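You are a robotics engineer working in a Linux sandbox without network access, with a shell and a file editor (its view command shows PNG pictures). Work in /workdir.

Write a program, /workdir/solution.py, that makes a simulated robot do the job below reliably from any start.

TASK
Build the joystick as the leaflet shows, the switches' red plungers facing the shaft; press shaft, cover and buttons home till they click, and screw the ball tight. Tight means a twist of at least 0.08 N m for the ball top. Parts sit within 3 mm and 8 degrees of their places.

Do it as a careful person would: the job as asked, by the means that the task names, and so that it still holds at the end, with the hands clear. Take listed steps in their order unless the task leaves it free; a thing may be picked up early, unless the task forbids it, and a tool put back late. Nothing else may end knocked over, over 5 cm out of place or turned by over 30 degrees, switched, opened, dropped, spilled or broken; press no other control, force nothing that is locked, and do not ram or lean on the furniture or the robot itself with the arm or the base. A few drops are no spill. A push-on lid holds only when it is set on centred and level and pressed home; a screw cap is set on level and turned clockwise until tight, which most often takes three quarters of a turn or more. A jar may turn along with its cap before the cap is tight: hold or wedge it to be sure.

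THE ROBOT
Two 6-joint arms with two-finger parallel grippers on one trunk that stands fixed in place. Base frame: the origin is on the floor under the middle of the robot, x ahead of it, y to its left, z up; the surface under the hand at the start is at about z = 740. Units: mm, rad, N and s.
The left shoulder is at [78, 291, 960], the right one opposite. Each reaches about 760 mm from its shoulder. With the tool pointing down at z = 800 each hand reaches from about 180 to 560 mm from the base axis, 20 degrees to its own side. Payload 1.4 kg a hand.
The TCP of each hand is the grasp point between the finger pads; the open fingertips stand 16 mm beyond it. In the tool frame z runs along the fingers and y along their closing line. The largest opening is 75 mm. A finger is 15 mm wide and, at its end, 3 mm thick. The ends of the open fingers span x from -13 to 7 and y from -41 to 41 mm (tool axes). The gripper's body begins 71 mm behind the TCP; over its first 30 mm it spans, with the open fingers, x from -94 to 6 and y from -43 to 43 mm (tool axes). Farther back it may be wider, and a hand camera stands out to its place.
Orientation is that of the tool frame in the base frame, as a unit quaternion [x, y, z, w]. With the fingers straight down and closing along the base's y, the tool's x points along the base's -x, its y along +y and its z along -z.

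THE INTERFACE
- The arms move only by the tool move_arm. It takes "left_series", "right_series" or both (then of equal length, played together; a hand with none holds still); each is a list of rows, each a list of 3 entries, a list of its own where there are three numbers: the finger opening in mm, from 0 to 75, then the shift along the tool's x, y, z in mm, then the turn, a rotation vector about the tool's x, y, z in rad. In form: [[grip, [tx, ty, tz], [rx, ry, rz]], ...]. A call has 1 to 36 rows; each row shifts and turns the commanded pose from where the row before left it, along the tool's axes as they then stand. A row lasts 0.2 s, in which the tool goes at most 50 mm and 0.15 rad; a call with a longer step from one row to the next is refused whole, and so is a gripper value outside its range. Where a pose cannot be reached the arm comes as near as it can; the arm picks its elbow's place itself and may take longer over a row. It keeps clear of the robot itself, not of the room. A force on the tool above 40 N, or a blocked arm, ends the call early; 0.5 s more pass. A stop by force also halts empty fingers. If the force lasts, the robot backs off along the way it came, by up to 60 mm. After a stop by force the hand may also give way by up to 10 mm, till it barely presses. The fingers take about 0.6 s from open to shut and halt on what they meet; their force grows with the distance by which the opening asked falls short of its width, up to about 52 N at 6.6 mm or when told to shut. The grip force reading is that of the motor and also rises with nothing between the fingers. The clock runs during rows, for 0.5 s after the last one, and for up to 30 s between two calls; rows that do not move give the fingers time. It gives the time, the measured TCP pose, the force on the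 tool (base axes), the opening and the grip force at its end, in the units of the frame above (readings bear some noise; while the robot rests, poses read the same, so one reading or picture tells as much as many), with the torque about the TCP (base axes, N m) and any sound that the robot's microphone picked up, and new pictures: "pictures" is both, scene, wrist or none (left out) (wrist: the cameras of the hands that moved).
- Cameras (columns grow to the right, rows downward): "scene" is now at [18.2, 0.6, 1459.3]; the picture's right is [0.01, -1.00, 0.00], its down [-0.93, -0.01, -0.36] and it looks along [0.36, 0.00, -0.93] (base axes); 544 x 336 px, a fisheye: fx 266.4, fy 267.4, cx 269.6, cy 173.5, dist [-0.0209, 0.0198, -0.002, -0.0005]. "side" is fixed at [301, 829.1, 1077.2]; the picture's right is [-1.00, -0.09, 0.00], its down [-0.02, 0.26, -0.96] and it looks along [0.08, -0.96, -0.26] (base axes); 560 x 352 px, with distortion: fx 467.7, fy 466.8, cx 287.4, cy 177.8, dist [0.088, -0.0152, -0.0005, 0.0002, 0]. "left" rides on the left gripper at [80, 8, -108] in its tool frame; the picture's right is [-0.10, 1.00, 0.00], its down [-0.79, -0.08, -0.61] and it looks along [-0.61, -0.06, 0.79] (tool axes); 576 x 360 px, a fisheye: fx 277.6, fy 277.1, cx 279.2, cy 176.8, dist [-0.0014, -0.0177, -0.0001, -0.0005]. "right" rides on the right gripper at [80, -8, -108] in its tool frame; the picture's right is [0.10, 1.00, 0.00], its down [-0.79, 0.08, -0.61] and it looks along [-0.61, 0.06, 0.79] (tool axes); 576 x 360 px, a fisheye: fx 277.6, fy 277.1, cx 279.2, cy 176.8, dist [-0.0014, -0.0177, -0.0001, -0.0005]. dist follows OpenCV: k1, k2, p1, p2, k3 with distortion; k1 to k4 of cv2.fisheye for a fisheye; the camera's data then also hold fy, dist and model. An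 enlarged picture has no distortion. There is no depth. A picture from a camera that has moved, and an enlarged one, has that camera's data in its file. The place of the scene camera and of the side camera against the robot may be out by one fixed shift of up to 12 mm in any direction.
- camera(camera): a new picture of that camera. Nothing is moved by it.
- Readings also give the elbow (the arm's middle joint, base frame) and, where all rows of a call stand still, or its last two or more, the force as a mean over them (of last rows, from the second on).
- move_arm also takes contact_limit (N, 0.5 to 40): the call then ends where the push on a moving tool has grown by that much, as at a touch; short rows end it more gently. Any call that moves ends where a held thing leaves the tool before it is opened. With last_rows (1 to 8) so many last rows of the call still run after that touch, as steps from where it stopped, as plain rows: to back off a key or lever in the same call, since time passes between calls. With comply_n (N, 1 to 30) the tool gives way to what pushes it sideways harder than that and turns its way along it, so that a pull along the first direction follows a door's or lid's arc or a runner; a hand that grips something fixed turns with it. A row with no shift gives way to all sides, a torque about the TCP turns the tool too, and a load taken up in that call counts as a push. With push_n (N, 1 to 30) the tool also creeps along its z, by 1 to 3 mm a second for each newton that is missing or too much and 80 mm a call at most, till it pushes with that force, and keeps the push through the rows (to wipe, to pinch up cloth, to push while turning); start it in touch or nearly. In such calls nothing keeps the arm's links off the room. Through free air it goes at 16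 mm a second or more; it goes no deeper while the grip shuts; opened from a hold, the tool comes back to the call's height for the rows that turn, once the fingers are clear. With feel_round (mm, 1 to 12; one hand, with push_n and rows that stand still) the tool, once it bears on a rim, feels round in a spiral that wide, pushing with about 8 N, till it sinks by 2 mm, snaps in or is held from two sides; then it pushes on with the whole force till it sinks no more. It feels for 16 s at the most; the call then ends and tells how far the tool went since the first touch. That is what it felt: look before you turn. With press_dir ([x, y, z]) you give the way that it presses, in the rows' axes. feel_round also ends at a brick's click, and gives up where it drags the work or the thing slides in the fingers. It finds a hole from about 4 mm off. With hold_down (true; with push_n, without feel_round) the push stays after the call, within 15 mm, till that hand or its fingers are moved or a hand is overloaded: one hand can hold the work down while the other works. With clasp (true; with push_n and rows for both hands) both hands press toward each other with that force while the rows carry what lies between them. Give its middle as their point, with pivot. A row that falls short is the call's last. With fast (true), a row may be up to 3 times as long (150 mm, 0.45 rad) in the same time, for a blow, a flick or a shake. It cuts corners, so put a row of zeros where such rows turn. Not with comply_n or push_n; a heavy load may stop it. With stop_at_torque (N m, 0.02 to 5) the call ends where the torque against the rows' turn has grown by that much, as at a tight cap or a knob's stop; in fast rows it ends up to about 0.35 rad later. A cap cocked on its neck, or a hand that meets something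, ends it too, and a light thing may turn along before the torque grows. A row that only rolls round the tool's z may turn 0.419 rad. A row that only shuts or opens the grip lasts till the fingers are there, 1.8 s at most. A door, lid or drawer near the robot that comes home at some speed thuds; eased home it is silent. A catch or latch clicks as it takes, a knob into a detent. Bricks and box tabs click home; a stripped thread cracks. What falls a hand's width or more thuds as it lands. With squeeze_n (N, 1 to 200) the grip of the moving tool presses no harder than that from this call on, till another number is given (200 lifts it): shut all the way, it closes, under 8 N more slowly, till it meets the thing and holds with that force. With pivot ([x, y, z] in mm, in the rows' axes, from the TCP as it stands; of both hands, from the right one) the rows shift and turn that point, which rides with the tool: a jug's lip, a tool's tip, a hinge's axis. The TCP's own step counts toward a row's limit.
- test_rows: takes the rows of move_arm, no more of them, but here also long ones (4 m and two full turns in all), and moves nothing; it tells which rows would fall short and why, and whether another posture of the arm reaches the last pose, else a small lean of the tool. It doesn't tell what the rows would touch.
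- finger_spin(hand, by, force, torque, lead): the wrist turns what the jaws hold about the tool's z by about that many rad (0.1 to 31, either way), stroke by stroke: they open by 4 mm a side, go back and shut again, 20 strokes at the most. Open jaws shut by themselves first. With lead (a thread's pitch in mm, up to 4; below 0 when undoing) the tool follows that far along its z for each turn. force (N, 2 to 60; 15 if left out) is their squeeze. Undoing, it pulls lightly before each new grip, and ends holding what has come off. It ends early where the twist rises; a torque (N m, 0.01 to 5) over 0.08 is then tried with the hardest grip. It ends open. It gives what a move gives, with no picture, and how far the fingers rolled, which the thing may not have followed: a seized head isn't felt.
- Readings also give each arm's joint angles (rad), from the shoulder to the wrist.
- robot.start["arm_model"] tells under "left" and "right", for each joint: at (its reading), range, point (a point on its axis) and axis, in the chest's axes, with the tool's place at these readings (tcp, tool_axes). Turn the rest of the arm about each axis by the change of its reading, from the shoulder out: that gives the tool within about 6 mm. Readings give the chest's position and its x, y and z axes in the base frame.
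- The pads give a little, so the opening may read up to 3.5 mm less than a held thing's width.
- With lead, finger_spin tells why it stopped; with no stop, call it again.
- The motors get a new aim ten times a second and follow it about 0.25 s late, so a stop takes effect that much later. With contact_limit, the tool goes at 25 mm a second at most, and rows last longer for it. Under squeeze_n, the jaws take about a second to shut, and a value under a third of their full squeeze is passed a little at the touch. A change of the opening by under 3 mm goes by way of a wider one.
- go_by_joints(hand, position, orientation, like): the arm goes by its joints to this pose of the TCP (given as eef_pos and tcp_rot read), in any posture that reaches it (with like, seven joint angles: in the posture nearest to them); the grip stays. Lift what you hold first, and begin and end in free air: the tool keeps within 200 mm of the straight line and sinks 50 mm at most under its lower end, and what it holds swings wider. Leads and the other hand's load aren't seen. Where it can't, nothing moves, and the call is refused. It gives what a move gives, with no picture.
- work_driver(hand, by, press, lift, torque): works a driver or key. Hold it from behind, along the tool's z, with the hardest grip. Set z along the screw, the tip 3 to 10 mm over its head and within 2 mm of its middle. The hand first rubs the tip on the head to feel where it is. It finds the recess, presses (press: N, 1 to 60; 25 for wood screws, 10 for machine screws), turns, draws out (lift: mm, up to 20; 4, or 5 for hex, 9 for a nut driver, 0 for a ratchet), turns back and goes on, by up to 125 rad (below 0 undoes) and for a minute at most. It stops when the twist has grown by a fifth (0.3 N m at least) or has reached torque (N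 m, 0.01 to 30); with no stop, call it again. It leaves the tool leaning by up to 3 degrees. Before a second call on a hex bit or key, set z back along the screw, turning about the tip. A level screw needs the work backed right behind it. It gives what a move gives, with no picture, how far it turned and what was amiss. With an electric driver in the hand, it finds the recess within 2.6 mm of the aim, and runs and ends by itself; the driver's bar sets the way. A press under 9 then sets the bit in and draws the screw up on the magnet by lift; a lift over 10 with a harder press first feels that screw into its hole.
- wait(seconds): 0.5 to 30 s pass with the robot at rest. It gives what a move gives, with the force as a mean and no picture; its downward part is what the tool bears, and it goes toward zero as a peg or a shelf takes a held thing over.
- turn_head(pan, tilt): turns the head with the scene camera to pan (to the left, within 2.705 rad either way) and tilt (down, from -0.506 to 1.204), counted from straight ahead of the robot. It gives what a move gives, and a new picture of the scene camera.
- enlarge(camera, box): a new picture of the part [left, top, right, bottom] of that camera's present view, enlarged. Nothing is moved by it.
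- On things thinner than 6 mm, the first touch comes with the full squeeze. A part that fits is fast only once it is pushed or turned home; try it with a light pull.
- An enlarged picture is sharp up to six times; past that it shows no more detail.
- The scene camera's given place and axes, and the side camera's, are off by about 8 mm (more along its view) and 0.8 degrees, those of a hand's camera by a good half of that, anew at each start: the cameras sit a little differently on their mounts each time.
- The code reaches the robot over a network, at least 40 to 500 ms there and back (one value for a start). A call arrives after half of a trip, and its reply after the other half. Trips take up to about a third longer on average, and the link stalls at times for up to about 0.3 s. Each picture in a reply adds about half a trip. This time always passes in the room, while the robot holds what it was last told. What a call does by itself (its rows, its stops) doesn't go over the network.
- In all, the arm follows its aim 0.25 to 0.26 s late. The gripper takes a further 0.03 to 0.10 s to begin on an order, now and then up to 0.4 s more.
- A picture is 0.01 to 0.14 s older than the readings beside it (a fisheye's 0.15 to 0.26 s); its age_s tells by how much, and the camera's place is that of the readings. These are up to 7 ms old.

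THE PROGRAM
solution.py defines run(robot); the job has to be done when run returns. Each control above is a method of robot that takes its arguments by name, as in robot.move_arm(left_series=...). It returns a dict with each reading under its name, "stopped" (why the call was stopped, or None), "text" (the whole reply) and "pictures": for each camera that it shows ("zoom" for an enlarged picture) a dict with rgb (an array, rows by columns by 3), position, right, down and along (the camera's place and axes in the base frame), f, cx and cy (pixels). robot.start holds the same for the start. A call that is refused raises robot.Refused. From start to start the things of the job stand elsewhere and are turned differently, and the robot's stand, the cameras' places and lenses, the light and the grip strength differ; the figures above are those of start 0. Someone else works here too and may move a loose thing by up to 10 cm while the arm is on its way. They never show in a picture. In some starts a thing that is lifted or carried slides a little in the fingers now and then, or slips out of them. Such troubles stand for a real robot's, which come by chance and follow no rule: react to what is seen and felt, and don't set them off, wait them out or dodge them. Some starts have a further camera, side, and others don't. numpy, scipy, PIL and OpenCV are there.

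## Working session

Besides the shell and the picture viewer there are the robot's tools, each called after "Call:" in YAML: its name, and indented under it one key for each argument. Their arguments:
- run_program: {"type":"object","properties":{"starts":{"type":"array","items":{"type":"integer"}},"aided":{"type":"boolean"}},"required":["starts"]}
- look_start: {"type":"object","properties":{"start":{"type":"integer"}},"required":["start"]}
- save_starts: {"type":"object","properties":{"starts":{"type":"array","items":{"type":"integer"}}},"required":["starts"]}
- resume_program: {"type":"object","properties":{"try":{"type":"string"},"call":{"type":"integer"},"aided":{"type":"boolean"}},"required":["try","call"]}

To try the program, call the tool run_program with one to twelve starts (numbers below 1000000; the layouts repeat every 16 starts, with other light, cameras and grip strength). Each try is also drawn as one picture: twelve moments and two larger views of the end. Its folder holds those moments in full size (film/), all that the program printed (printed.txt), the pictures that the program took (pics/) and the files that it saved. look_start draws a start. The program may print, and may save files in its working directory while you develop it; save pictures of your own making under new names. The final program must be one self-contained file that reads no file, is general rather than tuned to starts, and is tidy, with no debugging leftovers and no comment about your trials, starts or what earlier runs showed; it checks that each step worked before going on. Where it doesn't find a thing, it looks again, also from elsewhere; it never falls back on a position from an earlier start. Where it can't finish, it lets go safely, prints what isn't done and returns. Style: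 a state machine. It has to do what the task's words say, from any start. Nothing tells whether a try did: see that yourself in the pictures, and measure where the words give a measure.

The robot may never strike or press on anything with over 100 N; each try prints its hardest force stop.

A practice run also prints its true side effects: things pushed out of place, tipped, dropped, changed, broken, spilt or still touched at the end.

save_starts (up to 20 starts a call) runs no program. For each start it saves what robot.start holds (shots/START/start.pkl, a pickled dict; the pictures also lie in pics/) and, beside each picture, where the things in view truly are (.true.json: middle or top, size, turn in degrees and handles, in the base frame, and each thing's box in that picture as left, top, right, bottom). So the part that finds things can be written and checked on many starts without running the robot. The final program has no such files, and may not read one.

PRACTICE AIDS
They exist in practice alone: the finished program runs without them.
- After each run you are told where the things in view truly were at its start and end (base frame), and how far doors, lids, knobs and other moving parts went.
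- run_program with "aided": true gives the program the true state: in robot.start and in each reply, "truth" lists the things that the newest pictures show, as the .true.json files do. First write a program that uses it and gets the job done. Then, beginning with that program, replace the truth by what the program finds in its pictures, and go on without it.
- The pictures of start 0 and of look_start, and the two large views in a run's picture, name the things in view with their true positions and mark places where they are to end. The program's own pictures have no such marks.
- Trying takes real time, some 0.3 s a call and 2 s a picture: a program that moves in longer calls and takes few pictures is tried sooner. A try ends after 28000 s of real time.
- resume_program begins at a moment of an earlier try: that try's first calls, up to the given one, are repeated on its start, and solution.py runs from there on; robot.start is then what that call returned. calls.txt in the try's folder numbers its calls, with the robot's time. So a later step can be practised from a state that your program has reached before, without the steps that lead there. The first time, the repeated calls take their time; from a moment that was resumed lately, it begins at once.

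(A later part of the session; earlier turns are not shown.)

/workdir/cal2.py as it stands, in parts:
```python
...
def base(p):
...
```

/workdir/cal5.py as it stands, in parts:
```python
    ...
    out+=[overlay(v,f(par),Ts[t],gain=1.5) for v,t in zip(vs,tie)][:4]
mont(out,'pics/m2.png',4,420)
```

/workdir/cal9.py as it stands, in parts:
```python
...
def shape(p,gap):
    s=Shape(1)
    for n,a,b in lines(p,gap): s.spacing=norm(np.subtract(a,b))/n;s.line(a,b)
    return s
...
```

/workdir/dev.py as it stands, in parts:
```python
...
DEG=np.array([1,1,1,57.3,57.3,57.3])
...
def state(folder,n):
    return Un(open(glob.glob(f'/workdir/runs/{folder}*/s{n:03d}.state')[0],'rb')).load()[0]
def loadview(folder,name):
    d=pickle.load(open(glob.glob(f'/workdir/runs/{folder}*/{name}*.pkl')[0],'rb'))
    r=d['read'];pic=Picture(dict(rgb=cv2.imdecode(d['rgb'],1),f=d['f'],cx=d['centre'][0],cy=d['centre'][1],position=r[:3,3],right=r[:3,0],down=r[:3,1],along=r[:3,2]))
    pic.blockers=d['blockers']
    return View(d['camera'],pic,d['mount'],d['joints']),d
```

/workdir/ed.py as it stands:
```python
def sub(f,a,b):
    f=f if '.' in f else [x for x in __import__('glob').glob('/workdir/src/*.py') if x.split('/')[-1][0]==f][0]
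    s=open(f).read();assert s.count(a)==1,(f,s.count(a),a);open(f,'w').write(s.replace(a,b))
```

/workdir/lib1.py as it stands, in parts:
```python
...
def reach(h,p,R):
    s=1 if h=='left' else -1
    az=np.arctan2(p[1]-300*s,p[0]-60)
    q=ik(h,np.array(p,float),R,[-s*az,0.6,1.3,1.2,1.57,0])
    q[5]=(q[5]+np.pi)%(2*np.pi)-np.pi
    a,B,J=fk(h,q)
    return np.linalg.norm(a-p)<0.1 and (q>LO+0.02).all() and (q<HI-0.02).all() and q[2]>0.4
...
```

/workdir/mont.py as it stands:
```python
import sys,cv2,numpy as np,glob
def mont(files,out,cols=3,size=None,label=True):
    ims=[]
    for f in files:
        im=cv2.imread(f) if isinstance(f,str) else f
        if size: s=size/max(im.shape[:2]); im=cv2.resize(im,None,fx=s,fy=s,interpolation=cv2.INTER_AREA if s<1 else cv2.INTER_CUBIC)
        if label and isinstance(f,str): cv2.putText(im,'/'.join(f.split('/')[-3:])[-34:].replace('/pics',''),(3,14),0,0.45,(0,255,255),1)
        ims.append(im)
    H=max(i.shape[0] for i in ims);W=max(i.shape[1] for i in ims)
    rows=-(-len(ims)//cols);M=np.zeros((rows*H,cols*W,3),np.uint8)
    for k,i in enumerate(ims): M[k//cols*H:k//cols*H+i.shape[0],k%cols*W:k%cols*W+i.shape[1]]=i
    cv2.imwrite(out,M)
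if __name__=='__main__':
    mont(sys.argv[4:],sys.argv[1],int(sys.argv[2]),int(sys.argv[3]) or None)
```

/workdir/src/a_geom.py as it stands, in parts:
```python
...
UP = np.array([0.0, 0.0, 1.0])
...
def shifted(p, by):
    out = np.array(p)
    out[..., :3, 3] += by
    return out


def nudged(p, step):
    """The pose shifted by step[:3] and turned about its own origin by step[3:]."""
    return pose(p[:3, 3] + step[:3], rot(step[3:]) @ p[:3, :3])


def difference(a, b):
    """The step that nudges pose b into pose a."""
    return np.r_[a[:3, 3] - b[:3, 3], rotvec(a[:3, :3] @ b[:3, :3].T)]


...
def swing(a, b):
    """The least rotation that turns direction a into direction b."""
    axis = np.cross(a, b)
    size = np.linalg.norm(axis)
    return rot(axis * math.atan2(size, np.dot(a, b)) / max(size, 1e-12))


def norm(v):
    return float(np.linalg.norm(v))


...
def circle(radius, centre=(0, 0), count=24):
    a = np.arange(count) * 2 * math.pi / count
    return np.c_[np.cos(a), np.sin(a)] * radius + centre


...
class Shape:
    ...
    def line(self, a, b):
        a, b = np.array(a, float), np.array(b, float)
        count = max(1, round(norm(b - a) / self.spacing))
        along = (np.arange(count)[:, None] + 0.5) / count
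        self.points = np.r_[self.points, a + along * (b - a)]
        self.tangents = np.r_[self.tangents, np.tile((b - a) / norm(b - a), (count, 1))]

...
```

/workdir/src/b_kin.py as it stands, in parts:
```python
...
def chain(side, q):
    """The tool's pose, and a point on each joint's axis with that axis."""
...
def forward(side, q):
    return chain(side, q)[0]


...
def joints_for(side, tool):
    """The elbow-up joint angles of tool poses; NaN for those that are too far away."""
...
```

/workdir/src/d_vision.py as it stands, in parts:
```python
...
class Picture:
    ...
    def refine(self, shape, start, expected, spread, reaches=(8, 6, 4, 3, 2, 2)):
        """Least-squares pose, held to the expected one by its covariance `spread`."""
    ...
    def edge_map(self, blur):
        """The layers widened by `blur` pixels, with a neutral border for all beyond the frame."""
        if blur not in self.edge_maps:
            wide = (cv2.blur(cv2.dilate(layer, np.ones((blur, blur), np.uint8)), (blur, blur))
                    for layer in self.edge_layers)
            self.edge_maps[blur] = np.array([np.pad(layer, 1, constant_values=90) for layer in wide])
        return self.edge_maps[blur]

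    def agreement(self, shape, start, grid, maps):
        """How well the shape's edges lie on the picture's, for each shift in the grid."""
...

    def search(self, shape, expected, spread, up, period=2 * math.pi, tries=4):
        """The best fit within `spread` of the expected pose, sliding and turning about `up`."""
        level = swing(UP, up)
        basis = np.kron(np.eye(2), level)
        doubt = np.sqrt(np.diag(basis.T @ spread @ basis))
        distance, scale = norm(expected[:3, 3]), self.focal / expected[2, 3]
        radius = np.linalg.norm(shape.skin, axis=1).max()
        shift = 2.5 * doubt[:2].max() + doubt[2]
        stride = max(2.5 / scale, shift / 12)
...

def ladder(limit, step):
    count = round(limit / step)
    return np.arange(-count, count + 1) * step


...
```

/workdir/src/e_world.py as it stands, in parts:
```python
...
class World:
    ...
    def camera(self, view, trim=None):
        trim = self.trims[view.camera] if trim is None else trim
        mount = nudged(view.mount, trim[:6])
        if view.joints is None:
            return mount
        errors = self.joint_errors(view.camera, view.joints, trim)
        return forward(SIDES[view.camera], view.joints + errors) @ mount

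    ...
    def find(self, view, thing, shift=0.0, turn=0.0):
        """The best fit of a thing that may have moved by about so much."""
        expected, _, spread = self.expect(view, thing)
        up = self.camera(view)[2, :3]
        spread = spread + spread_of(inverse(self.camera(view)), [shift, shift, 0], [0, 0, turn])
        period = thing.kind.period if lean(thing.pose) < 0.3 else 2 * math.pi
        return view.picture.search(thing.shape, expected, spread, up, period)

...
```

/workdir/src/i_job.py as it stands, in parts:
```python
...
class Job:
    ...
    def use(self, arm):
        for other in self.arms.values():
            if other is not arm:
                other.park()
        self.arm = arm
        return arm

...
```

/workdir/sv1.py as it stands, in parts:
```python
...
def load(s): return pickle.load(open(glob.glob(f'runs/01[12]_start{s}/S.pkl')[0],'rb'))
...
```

Call:
resume_program:
  try: "030_start64"
  call: 1
  aided: true

```text
start 64: the program crashed; ended at 2 s after 0 calls; force stops 0; side effects: none; picture: runs/031_start64/film.png
truly, at the start (base frame, mm): joystick base middle [356.0, 22.0, 756.0], turned -113.0 degrees; micro switch middle [246.0, -57.0, 745.0], turned 68.0 degrees; micro switch middle [225.0, -131.0, 745.0], turned 61.0 degrees; micro switch middle [498.0, 88.0, 745.0], turned 84.0 degrees; micro switch middle [212.0, 12.0, 745.0], turned -93.0 degrees; actuator ring middle [476.0, -25.0, 746.0], turned -29.0 degrees; dust sleeve middle [334.0, -97.0, 756.0], turned -6.0 degrees; steel shaft middle [411.0, -91.0, 791.0], turned -89.0 degrees; joystick cover middle [430.0, 205.0, 764.0], turned 142.0 degrees; fire button middle [231.0, 74.0, 754.0], turned -118.0 degrees; fire button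 middle [248.0, 221.0, 754.0], turned -172.0 degrees; ball top middle [296.0, -184.0, 757.0], turned 57.0 degrees; parts holder middle [412.0, -118.0, 748.0], turned -89.0 degrees; address label middle [463.0, 385.0, 815.0], turned -90.0 degrees; label feeder middle [507.0, 385.0, 777.0], turned -90.0 degrees; leaflet middle [657.0, 70.0, 873.0], turned -96.0 degrees
truly, at the end (base frame, mm): joystick base middle [356.0, 22.0, 756.0], turned -113.0 degrees; micro switch middle [246.0, -57.0, 745.0], turned 68.0 degrees; micro switch middle [225.0, -131.0, 745.0], turned 61.0 degrees; micro switch middle [498.0, 88.0, 745.0], turned 84.0 degrees; micro switch middle [212.0, 12.0, 745.0], turned -93.0 degrees; actuator ring middle [476.0, -25.0, 746.0], turned -29.0 degrees; dust sleeve middle [334.0, -97.0, 756.0], turned -6.0 degrees; steel shaft middle [411.0, -91.0, 791.0], turned -89.0 degrees; joystick cover middle [430.0, 205.0, 764.0], turned 142.0 degrees; fire button middle [231.0, 74.0, 754.0], turned -118.0 degrees; fire button middle [248.0, 221.0, 754.0], turned -172.0 degrees; ball top middle [296.0, -184.0, 757.0], turned 57.0 degrees; parts holder middle [412.0, -118.0, 748.0], turned -89.0 degrees; brown mailer right inner wall middle [324.0, 506.0, 741.0], turned to 0.0 degrees (shut 90.0, open 0.0); brown mailer right wall top middle [324.0, 535.0, 741.0], turned to 0.0 degrees (shut 90.0, open 0.0); brown mailer right front ear middle [247.0, 573.0, 741.0], turned to -0.0 degrees (shut 90.0, open 0.0)
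truly, parts that move: brown mailer right inner wall turns from 90 (shut) to 0 (open) degrees: 0 at the start, 0 to 0 on the way, 0 at the end; brown mailer right wall top turns from 90 (shut) to 0 (open) degrees: 0 at the start, 0 to 0 on the way, 0 at the end; brown mailer right front ear turns from 90 (shut) to 0 (open) degrees: -0 at the start, -0 to -0 on the way, -0 at the end
Traceback (most recent call last):
  File "solution.py", line 2169, in run
    R=Counted(robot);job=Job(R)
                         ~~~^^^
  File "solution.py", line 1675, in __init__
    self.arms = {hand: Arm(robot, self.world, hand) for hand in SIDES}
                       ~~~^^^^^^^^^^^^^^^^^^^^^^^^^
  File "solution.py", line 1370, in __init__
    self.whole = robot.start["pictures"][hand]
                 ~~~~~~~~~~~~~~~~~~~~~~~^^^^^^
KeyError: 'left'
```

Call:
run_program:
  starts: [0]
  aided: true

```text
start 0: the program ran to its end; ended at 78 s after 902 calls; force stops 0; side effects: none; picture: runs/032_start0/film.png
truly, at the start (base frame, mm): joystick base middle [356.0, 22.0, 756.0], turned -113.0 degrees; micro switch middle [246.0, -57.0, 745.0], turned 68.0 degrees; micro switch middle [225.0, -131.0, 745.0], turned 61.0 degrees; micro switch middle [498.0, 88.0, 745.0], turned 84.0 degrees; micro switch middle [212.0, 12.0, 745.0], turned -93.0 degrees; actuator ring middle [476.0, -25.0, 746.0], turned -29.0 degrees; dust sleeve middle [334.0, -97.0, 756.0], turned -6.0 degrees; steel shaft middle [411.0, -91.0, 791.0], turned -89.0 degrees; joystick cover middle [430.0, 205.0, 764.0], turned 142.0 degrees; fire button middle [231.0, 74.0, 754.0], turned -118.0 degrees; fire button middle [248.0, 221.0, 754.0], turned -172.0 degrees; ball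 top middle [296.0, -184.0, 757.0], turned 57.0 degrees; parts holder middle [412.0, -118.0, 748.0], turned -89.0 degrees; address label middle [463.0, 385.0, 815.0], turned -90.0 degrees; label feeder middle [507.0, 385.0, 777.0], turned -90.0 degrees; leaflet middle [657.0, 70.0, 873.0], turned -96.0 degrees
truly, at the end (base frame, mm): joystick base middle [356.0, 22.0, 756.0], turned -113.0 degrees; micro switch middle [246.0, -57.0, 745.0], turned 68.0 degrees; micro switch middle [225.0, -131.0, 745.0], turned 61.0 degrees; micro switch middle [498.0, 88.0, 745.0], turned 84.0 degrees; micro switch middle [212.0, 12.0, 745.0], turned -93.0 degrees; actuator ring middle [476.0, -25.0, 746.0], turned -29.0 degrees; dust sleeve middle [334.0, -97.0, 756.0], turned -6.0 degrees; steel shaft middle [411.0, -91.0, 791.0], turned -89.0 degrees; joystick cover middle [430.0, 205.0, 764.0], turned 142.0 degrees; fire button middle [231.0, 74.0, 754.0], turned -118.0 degrees; fire button middle [248.0, 221.0, 754.0], turned -172.0 degrees; ball top middle [296.0, -184.0, 757.0], turned 57.0 degrees; brown mailer right inner wall middle [324.0, 506.0, 741.0], turned to 0.0 degrees (shut 90.0, open 0.0); brown mailer right wall top middle [324.0, 535.0, 741.0], turned to 0.0 degrees (shut 90.0, open 0.0); brown mailer right front ear middle [247.0, 573.0, 741.0], turned to -0.0 degrees (shut 90.0, open 0.0); brown mailer right outer wall middle [324.0, 565.0, 741.0], turned to -0.0 degrees (shut 90.0, open 0.0)
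truly, parts that move: brown mailer right inner wall turns from 90 (shut) to 0 (open) degrees: 0 at the start, 0 to 0 on the way, 0 at the end; brown mailer right wall top turns from 90 (shut) to 0 (open) degrees: 0 at the start, 0 to 0 on the way, 0 at the end; brown mailer right front ear turns from 90 (shut) to 0 (open) degrees: -0 at the start, -0 to -0 on the way, -0 at the end; brown mailer right outer wall turns from 90 (shut) to 0 (open) degrees: -0 at the start, -0 to -0 on the way, -0 at the end
```

```bash
cd /workdir && cat > an9.py <<'E'
from dev import *
import re,collections
import matplotlib;matplotlib.use('Agg');import matplotlib.pyplot as plt
D=pickle.load(open('runs/032_start0/reach.pkl','rb'))
c=collections.Counter(re.sub(r'[\d.]+','#',t)[:150] for _,_,t in D);print(c.most_common(5))
bad=np.array(['robot' in t for _,_,t in D])
P={k:[] for k in('wrist','pitch','body','cam')}
for s,T,t in D:
    _,pts,_=chain(s,joints_for(s,T));m=np.array([1,s,1])
    P['wrist'].append(pts[4]*m);P['pitch'].append(pts[3]*m);P['body'].append((T@[-44,0,-110,1])[:3]*m);P['cam'].append((T@[80,0,-108,1])[:3]*m)
fig,ax=plt.subplots(2,4,figsize=(15,7))
for k,(n,p) in enumerate(P.items()):
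    p=np.array(p)
    for r,j in enumerate((1,2)): ax[r,k].scatter(p[:,j],p[:,0],c=np.where(bad,'r','g'),s=7);ax[r,k].set_title(n+' x vs '+'xyz'[j])
plt.tight_layout();plt.savefig('pics/m2.png',dpi=90)
j=state('030_start64',100);T=forward(1,j.arm.q);print(T[:3,3],T@[-44,0,-110,1],T@[80,0,-108,1],chain(1,j.arm.q)[1][3:5])
E
python3 an9.py
```

```text
Traceback (most recent call last):
  File "/workdir/an9.py", line 3, in <module>
    import matplotlib;matplotlib.use('Agg');import matplotlib.pyplot as plt
    ^^^^^^^^^^^^^^^^^
ModuleNotFoundError: No module named 'matplotlib'
```

View /workdir/pics/m2.png

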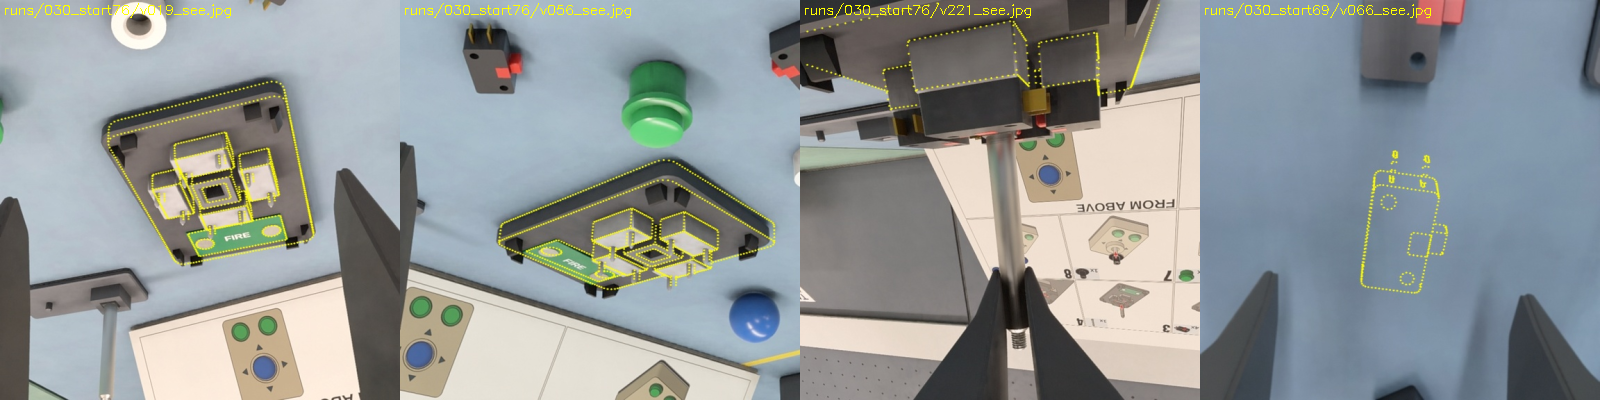

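```bash
cd /workdir && cat > an9.py <<'E'
from dev import *
import re,collections
D=pickle.load(open('runs/032_start0/reach.pkl','rb'))
c=collections.Counter(re.sub(r'[\d.]+','#',t)[:170] for _,_,t in D);print(c.most_common(5))
bad=np.array(['robot' in t for _,_,t in D]);print(bad.mean())
def pts(s,T):
    _,p,_=chain(s,joints_for(s,T));m=np.array([1,s,1])
    d={'wrist':p[4]*m,'pitch':p[3]*m}
    for z in(-170,-140,-110,-80,-50,0):
        for x in(-80,-44,0,80): d[x,z]=(T@[x,0,z,1])[:3]*m
    return d
A=[pts(s,T) for s,T,t in D]
res=[]
for k in A[0]:
    x=np.array([a[k][0] for a in A]);res.append((min(((x<th)!=bad).sum() for th in range(100,320)),str(k),x[bad].max(),x[~bad].min()))
print(sorted(res)[:6])
j=state('030_start64',100);T=forward(1,j.arm.q);p=pts(1,T);print(T[:3,3],p['wrist'],p['pitch'],p[-44,-110],p[80,-110],j.arm.q)
E
python3 an9.py
```

```text
[('every row is in reach', 672), ("left hand would fall short: row # (row #: the arm would meet the robot's body; short by # mm and # rad; no clear posture reaches the last pose from here; it does with the", 132), ("right hand would fall short: row # (row #: the arm would meet the robot's body; short by # mm and # rad; no clear posture reaches the last pose from here; it does with th", 65), ("left hand would fall short: row # (row #: the arm would meet the robot's body; short by # mm and # rad; no clear posture reaches the last pose from here)", 18), ("right hand would fall short: row # (row #: the arm would meet the robot's body; short by # mm and # rad; no clear posture reaches the last pose from here)", 13)]
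0.25333333333333335
[(np.int64(175), '(-44, -110)', np.float64(299.77982715918927), np.float64(205.05009580694815)), (np.int64(176), '(-44, -80)', np.float64(309.66343813523935), np.float64(202.27177528116982)), (np.int64(177), 'wrist', np.float64(288.90528759464024), np.float64(184.5740801112384)), (np.int64(178), '(-44, -140)', np.float64(293.9852234835859), np.float64(196.4203404820781)), (np.int64(178), '(-44, -170)', np.float64(288.19061980798256), np.float64(182.9074959526031)), (np.int64(180), '(-44, -50)', np.float64(322.6338661106194), np.float64(197.01778258227978))]
[212.94  16.7  790.15] [251.75 -50.74 943.56] [ 259.17  -64.32 1015.93] [245.51 -40.74 888.51] [188.09  66.07 914.43] [-1.07  0.76  1.61  0.98 -0.01 -0.01]
```

```bash
cd /workdir && cat >> an9.py <<'E'
def sc(X,Y,xr,yr,title):
    im=np.full((330,400,3),255,np.uint8)
    for v in range(-400,1300,50):
        u=int((v-xr[0])/(xr[1]-xr[0])*400);cv2.line(im,(u,0),(u,330),(225,)*3);cv2.putText(im,str(v),(u,325),0,.33,(0,0,0))
        u=330-int((v-yr[0])/(yr[1]-yr[0])*330);cv2.line(im,(0,u),(400,u),(225,)*3);cv2.putText(im,str(v),(0,u),0,.33,(0,0,0))
    for x,y,b in zip(X,Y,bad): cv2.circle(im,(int((x-xr[0])/(xr[1]-xr[0])*400),330-int((y-yr[0])/(yr[1]-yr[0])*330)),2,(0,0,255) if b else (0,170,0),-1)
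    cv2.putText(im,title,(100,14),0,.5,(255,0,0));return im
rows=[[],[]]
for k in [(-44,-110),'wrist',(80,-110),(0,0)]:
    p=np.array([a[k] for a in A]);yr=(p[:,0].min()-5,p[:,0].max()+5)
    rows[0].append(sc(p[:,1],p[:,0],(-160,420),yr,f'{k} x vs y'));rows[1].append(sc(p[:,2],p[:,0],(p[:,2].min()-9,p[:,2].max()+9),yr,f'{k} x vs z'))
cv2.imwrite('pics/m2.png',np.vstack([np.hstack(r) for r in rows]))
E
python3 an9.py > /dev/null && echo ok
```

```text
ok
```

View /workdir/pics/m2.png

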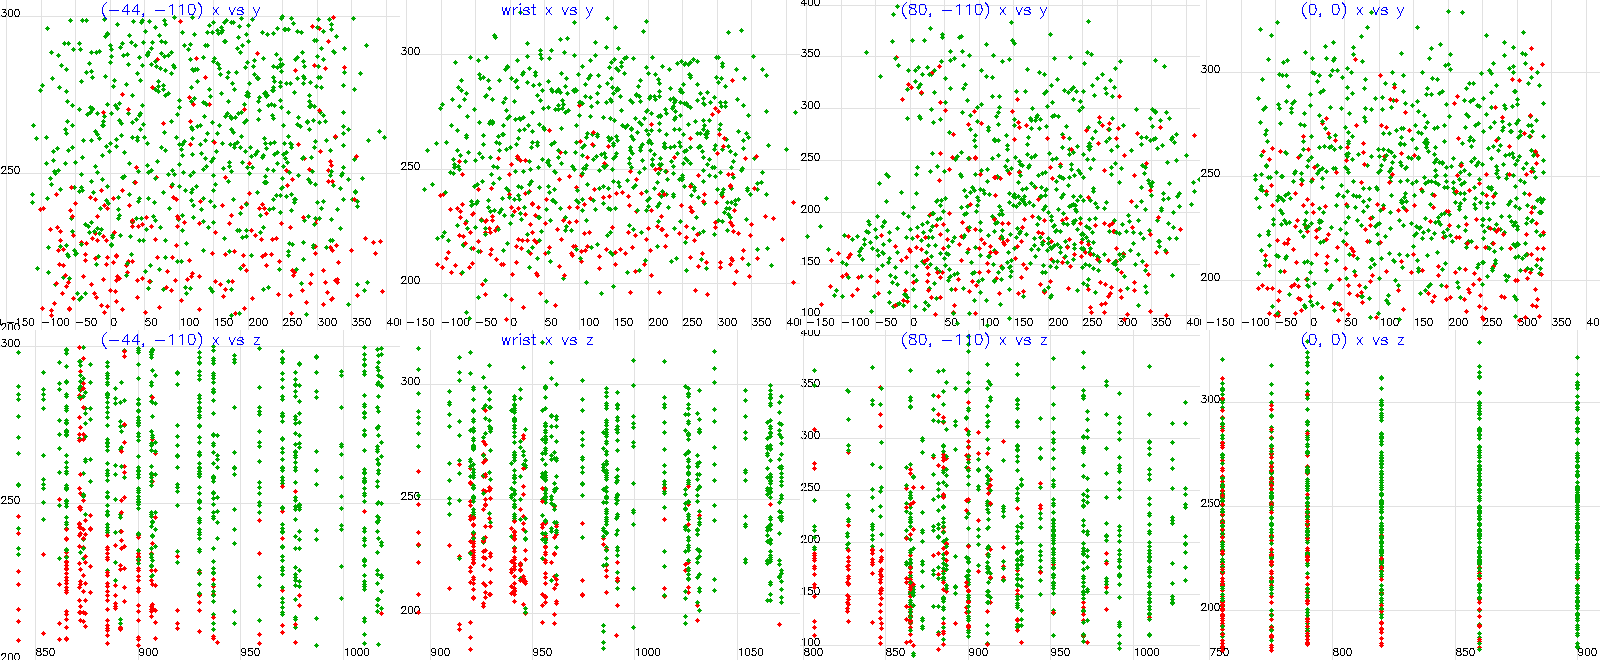

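```bash
cd /workdir && cat > an9.py <<'E'
from dev import *
import re
D=pickle.load(open('runs/032_start0/reach.pkl','rb'))
D=[d for d in D if 'robot' not in d[2] or 'row 7 (' in d[2]];print(len(D))
bad=np.array(['robot' in t for _,_,t in D])
T=np.array([d[1] for d in D]);S=np.array([d[0] for d in D])
ch=np.array([chain(s,joints_for(s,t))[1] for s,t,_ in D])
C={}
for x in range(-104,101,12):
    for z in range(-230,11,12): C[x,z]=(T@[x,0,z,1])[:,:3]
for a in np.linspace(0,1,5): C['link',a]=ch[:,4]*(1-a)+ch[:,3]*a;C['fore',a]=ch[:,3]*(1-a)+ch[:,2]*a
def plate(p,z1,z0=600): return np.hypot(np.maximum(p[:,0]-150,0),np.maximum(np.maximum(p[:,2]-z1,z0-p[:,2]),0))
def post(p,z1): return np.hypot(np.maximum(np.hypot(p[:,0]-60,p[:,1]*S-300)-40,0),np.maximum(p[:,2]-z1,0))
left=bad.copy()
for it in range(5):
    best=[]
    for k,p in C.items():
        for name,d in [(('plate',z1,z0),plate(p,z1,z0)) for z1 in range(840,961,15) for z0 in (600,z1-30)]+[(('post',z),post(p,z)) for z in(900,960,1020)]:
            r=np.sort(d[~bad])[1];best.append(((left&(d<r)).sum(),str(k),name,r,d))
    best.sort(key=lambda b:-b[0]);print(left.sum(),[(int(b[0]),b[1],b[2],round(b[3])) for b in best[:4]])
    left&=~(best[0][4]<best[0][3])
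for i in np.flatnonzero(left)[:8]: print(T[i,:3,3],joints_for(S[i],T[i]),D[i][2][60:110])
E
python3 an9.py
```

```text
900
228 [(65, '(88, -122)', ('plate', 840, 600), 33), (65, '(88, -122)', ('plate', 840, 810), 33), (64, '(76, -146)', ('plate', 870, 600), 31), (64, '(76, -146)', ('plate', 870, 840), 31)]
163 [(62, '(-56, -74)', ('plate', 840, 600), 78), (62, '(-56, -74)', ('plate', 840, 810), 78), (56, '(-56, -86)', ('plate', 855, 600), 76), (55, '(-56, -86)', ('plate', 855, 825), 76)]
101 [(26, '(-20, -14)', ('plate', 855, 600), 56), (25, '(-20, -14)', ('plate', 840, 600), 57), (23, '(-20, -26)', ('plate', 870, 600), 55), (22, '(-20, -38)', ('plate', 870, 840), 59)]
75 [(9, '(-32, -50)', ('plate', 885, 855), 66), (9, '(64, -158)', ('post', 1020), 44), (8, '(-32, -146)', ('post', 900), 131), (8, '(-32, -134)', ('post', 900), 132)]
66 [(8, '(64, -158)', ('post', 1020), 44), (8, '(76, -170)', ('post', 1020), 34), (8, '(76, -158)', ('post', 1020), 34), (8, '(88, -158)', ('post', 1020), 23)]
[247.26  74.43 755.  ] [-0.99  0.54  2.13  0.47 -0.   -0.87]  the robot's body; short by 5.0 mm and 0.0 rad; no
[197.72  71.31 755.  ] [-0.86  0.4   2.37  0.36 -0.    1.49]  the robot's body; short by 8.0 mm and 0.0 rad; no
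[190.26 -46.42 790.  ] [-1.09  0.58  1.87  0.69 -0.    1.57]  the robot's body; short by 9.0 mm and 0.0 rad; no
[203.59 238.03 790.  ] [-0.51  0.06  2.63  0.46 -0.   -0.36]  the robot's body; short by 14.0 mm and 0.0 rad; n
[206.59 265.43 775.  ] [-0.01  0.05  2.73  0.36 -0.    0.86]  the robot's body; short by 9.0 mm and 0.0 rad; no
[ 259.49 -106.84  755.  ] [ 1.    0.58  2.13  0.54 -0.17  0.97] t the robot's body; short by 3.0 mm and 0.0 rad; n
[186.95  17.34 775.  ] [-1.02  0.7   1.8   0.82 -0.1   0.53]  the robot's body; short by 3.0 mm and 0.0 rad; no
[204.31 -37.24 755.  ] [-1.14  0.79  1.66  0.69 -0.    0.24]  the robot's body; short by 14.0 mm and 0.0 rad; n
```

```bash
cd /workdir && cat > t2.py <<'E'
from ed import sub
import re
s=open('src/d_vision.py').read()
a=s.index('    def search(self, shape');b=s.index('def ladder(')
s=s[:a]+'''    def starts(self, shape, middle, doubt, up, period):
        """Poses round this one, slid and turned about `up`, the most promising first."""
        distance, scale = norm(middle[:3, 3]), self.focal / middle[2, 3]
        radius = np.linalg.norm(shape.skin, axis=1).max()
        shift = 2.5 * max(doubt[:2]) + doubt[2]
        stride = max(2.5 / scale, shift / 12)
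        maps = self.edge_map(2 * round(stride * scale / 2) + 1)
        grid = np.array([[x, y, 0] for x in ladder(shift, stride) for y in ladder(shift, stride)])
        grid = grid @ swing(UP, up).T
        found = []
        for turn in ladder(min(2.5 * doubt[5], period / 2), min(1.5 * stride / radius, 0.15)):
            for farther in ladder(2 * doubt[2] / distance, 1.5 * stride / radius):
                start = nudged(middle, np.r_[middle[:3, 3] * farther, up * turn])
                merit = self.agreement(shape, start, grid, maps)
                for _ in range(2):
                    best = merit.argmax()
                    found.append((merit[best], shifted(start, grid[best])))
                    merit[np.linalg.norm(grid - grid[best], axis=1) < 2.5 * stride] = 0
        return [start for _, start in sorted(found, key=lambda item: -item[0])]

    def search(self, shape, expected, spread, up, period=2 * math.pi, tries=4):
        """The best fit within `spread` of the expected pose, which may be turned about `up`."""
        def best_from(starts):
            turns = [np.r_[0, 0, 0, up * (difference(at, expected)[3:] @ up)] for at in starts]
            return max((self.refine(shape, start, nudged(expected, turn), spread)
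                        for start, turn in zip(starts, turns)), key=lambda fit: fit.merit)

        basis = np.kron(np.eye(2), swing(UP, up))
        doubt = np.sqrt(np.diag(basis.T @ spread @ basis))
        best = best_from(self.starts(shape, expected, doubt, up, period)[:tries])
        for _ in range(4):
            starts = [best.pose]
            if 0.3 < best.score < 0.7 and doubt[:3].max() > 4:
                near = np.minimum(doubt, [1.5, 1.5, 3, 0, 0, 0.02])
                starts += self.starts(shape, best.pose, near, up, period)[:2]
            again = best_from(starts)
            if again.merit < best.merit + 0.01:
                break
            best = again
        return best


'''+s[b:]
open('src/d_vision.py','w').write(s)
E
python3 t2.py; cat > an9.py <<'E'
from dev import *
for F,s,n in (('030_start76',17,'v019_see'),('030_start76',28,'v030_see'),('030_start76',50,'v056_see'),('027_start44',17,'v023_see'),('027_start37',17,'v023_see'),('027_start44',32,'v034_see'),('027_start37',32,'v034_see')):
    j=state(F,s);w=j.world
    v,d=loadview(F,n);t=time.time()
    fit=w.find(v,j.base)
    print(F,n,round(fit.score,2),difference(w.camera(v)@fit.pose,j.base.pose)*DEG,round(time.time()-t,1))
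E
export OMP_NUM_THREADS=1 OPENBLAS_NUM_THREADS=1; python3 an9.py; grep -n "^4[0-6][0-9] \(hover\|peck\|pull\)" runs/030_start76/printed.txt | cut -d: -f2 | cut -c1-100
```

```text
030_start76 v019_see 0.78 [ -5.99  15.6  -12.26   1.69   2.28   1.26] 2.1
030_start76 v030_see 0.76 [ -6.92  15.97 -10.86   1.99   2.58   0.97] 2.7
030_start76 v056_see 0.55 [ 2.15 18.42  7.47  0.63  0.05  2.58] 2.8
027_start44 v023_see 0.72 [ 2.29 22.75  6.46  0.01 -1.26  1.1 ] 1.8
027_start37 v023_see 0.88 [ -1.28 -12.14   0.28  -0.77   3.12   1.21] 1.5
027_start44 v034_see 0.73 [-9.99 14.04  5.92 -0.09 -1.05  1.  ] 1.9
027_start37 v034_see 0.88 [-12.01  -7.09   0.4   -0.53   3.04   1.27] 1.6
401 hover [-0.4 -0.2 35.1  0.   0.3 -0.1] [-1.8 -0.6  0.2 -4.  -1.1  2.9]
403 peck [ 0.4  0.  26.7 -0.1  0.3 -0. ] [ 1.  -0.5  0.5]
422 hover [-1.1  0.6  9.1 -0.1  1.1 -0. ] [-3.   4.5 -3.9  0.4  0.2  3. ]
424 peck [-2.  -0.4  5.5 -0.6  0.7  0.3] [ 1.  -0.2  2.6]
429 pull [3.2 0.8 6.4] [ 9.9 -1.1  1.4]
433 hover [-2.2 -0.4  5.7 -0.5  1.7 -2.1] [-3.  -2.1 -5.5  2.4  3.6 -0.9]
435 hover [-2.  -0.4  5.7 -0.4  1.3 -1.1] [-3.  -6.2 -5.5  2.   4.5  1. ]
437 hover [-2.  -0.3  5.8 -0.2  1.2 -0.8] [-3.  -7.  -5.5  2.3  4.5  1.3]
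439 peck [-2.7  0.7  5.3  0.   0.4 -0.1] [ 2.4 -1.5  1.7]
442 hover [-0.4  1.3 18.6  0.1 -0.2 -0.4] [-3.   0.  -5.5  0.1  2.8  3.5]
444 peck [-1.9  0.1  5.2  0.2  0.7  0.1] [-7.7  3.5  2.8]
449 pull [ 5.8 -2.1  6.6] [-4.6  0.1 -2.9]
453 hover [-1.4 -0.9 12.6  0.1 -0.  -0.4] [-2.2  1.3 -5.5  0.6  1.6  3.5]
455 hover [-1.5  0.  13.8  0.2  0.2 -0.2] [-2.1  3.4 -5.5 -0.6  1.2  3.5]
457 hover [-1.2  0.7 12.8 -0.1 -0.1 -0. ] [-2.1  4.8 -5.5  0.3  2.2  3.5]
459 peck [0.6 1.8 7.1 0.  0.1 0.1] [-3.   1.3  1.4]
464 pull [-0.9  0.4  0.6] [-6.2  1.  -3.2]
```

```bash
cd /workdir && grep "^4[2-5][0-9] see base" runs/030_start76/printed.txt | cut -c1-100; python3 mont.py pics/m3.png 4 400 runs/030_start76/v422_see.jpg runs/030_start76/v433_see.jpg runs/030_start76/v437_see.jpg runs/030_start76/v442_see.jpg && echo ok
```

```text
420 see base 0.92 278 [ 0.1  0.9  0.4  0.1 -0.1  0.1]
422 see base 0.92 301 [ 0.1  0.3  0.5  0.1 -0.1  0. ]
433 see base 0.91 306 [-1.9  3.6  0.7  0.2 -0.2  2.5]
435 see base 0.92 304 [-1.6  2.6  0.7  0.1 -0.1  1.3]
437 see base 0.91 303 [-1.6  3.1  0.8  0.  -0.1  1.7]
442 see base 0.92 274 [-1.6  2.6  0.1  0.  -0.1  1.2]
453 see base 0.93 287 [-1.3  2.6  0.4 -0.  -0.1  0.5]
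455 see base 0.92 287 [-0.7  1.9  0.4 -0.  -0.1  0.3]
457 see base 0.92 289 [-0.5  0.6  0.1  0.  -0.  -0.1]
ok
```

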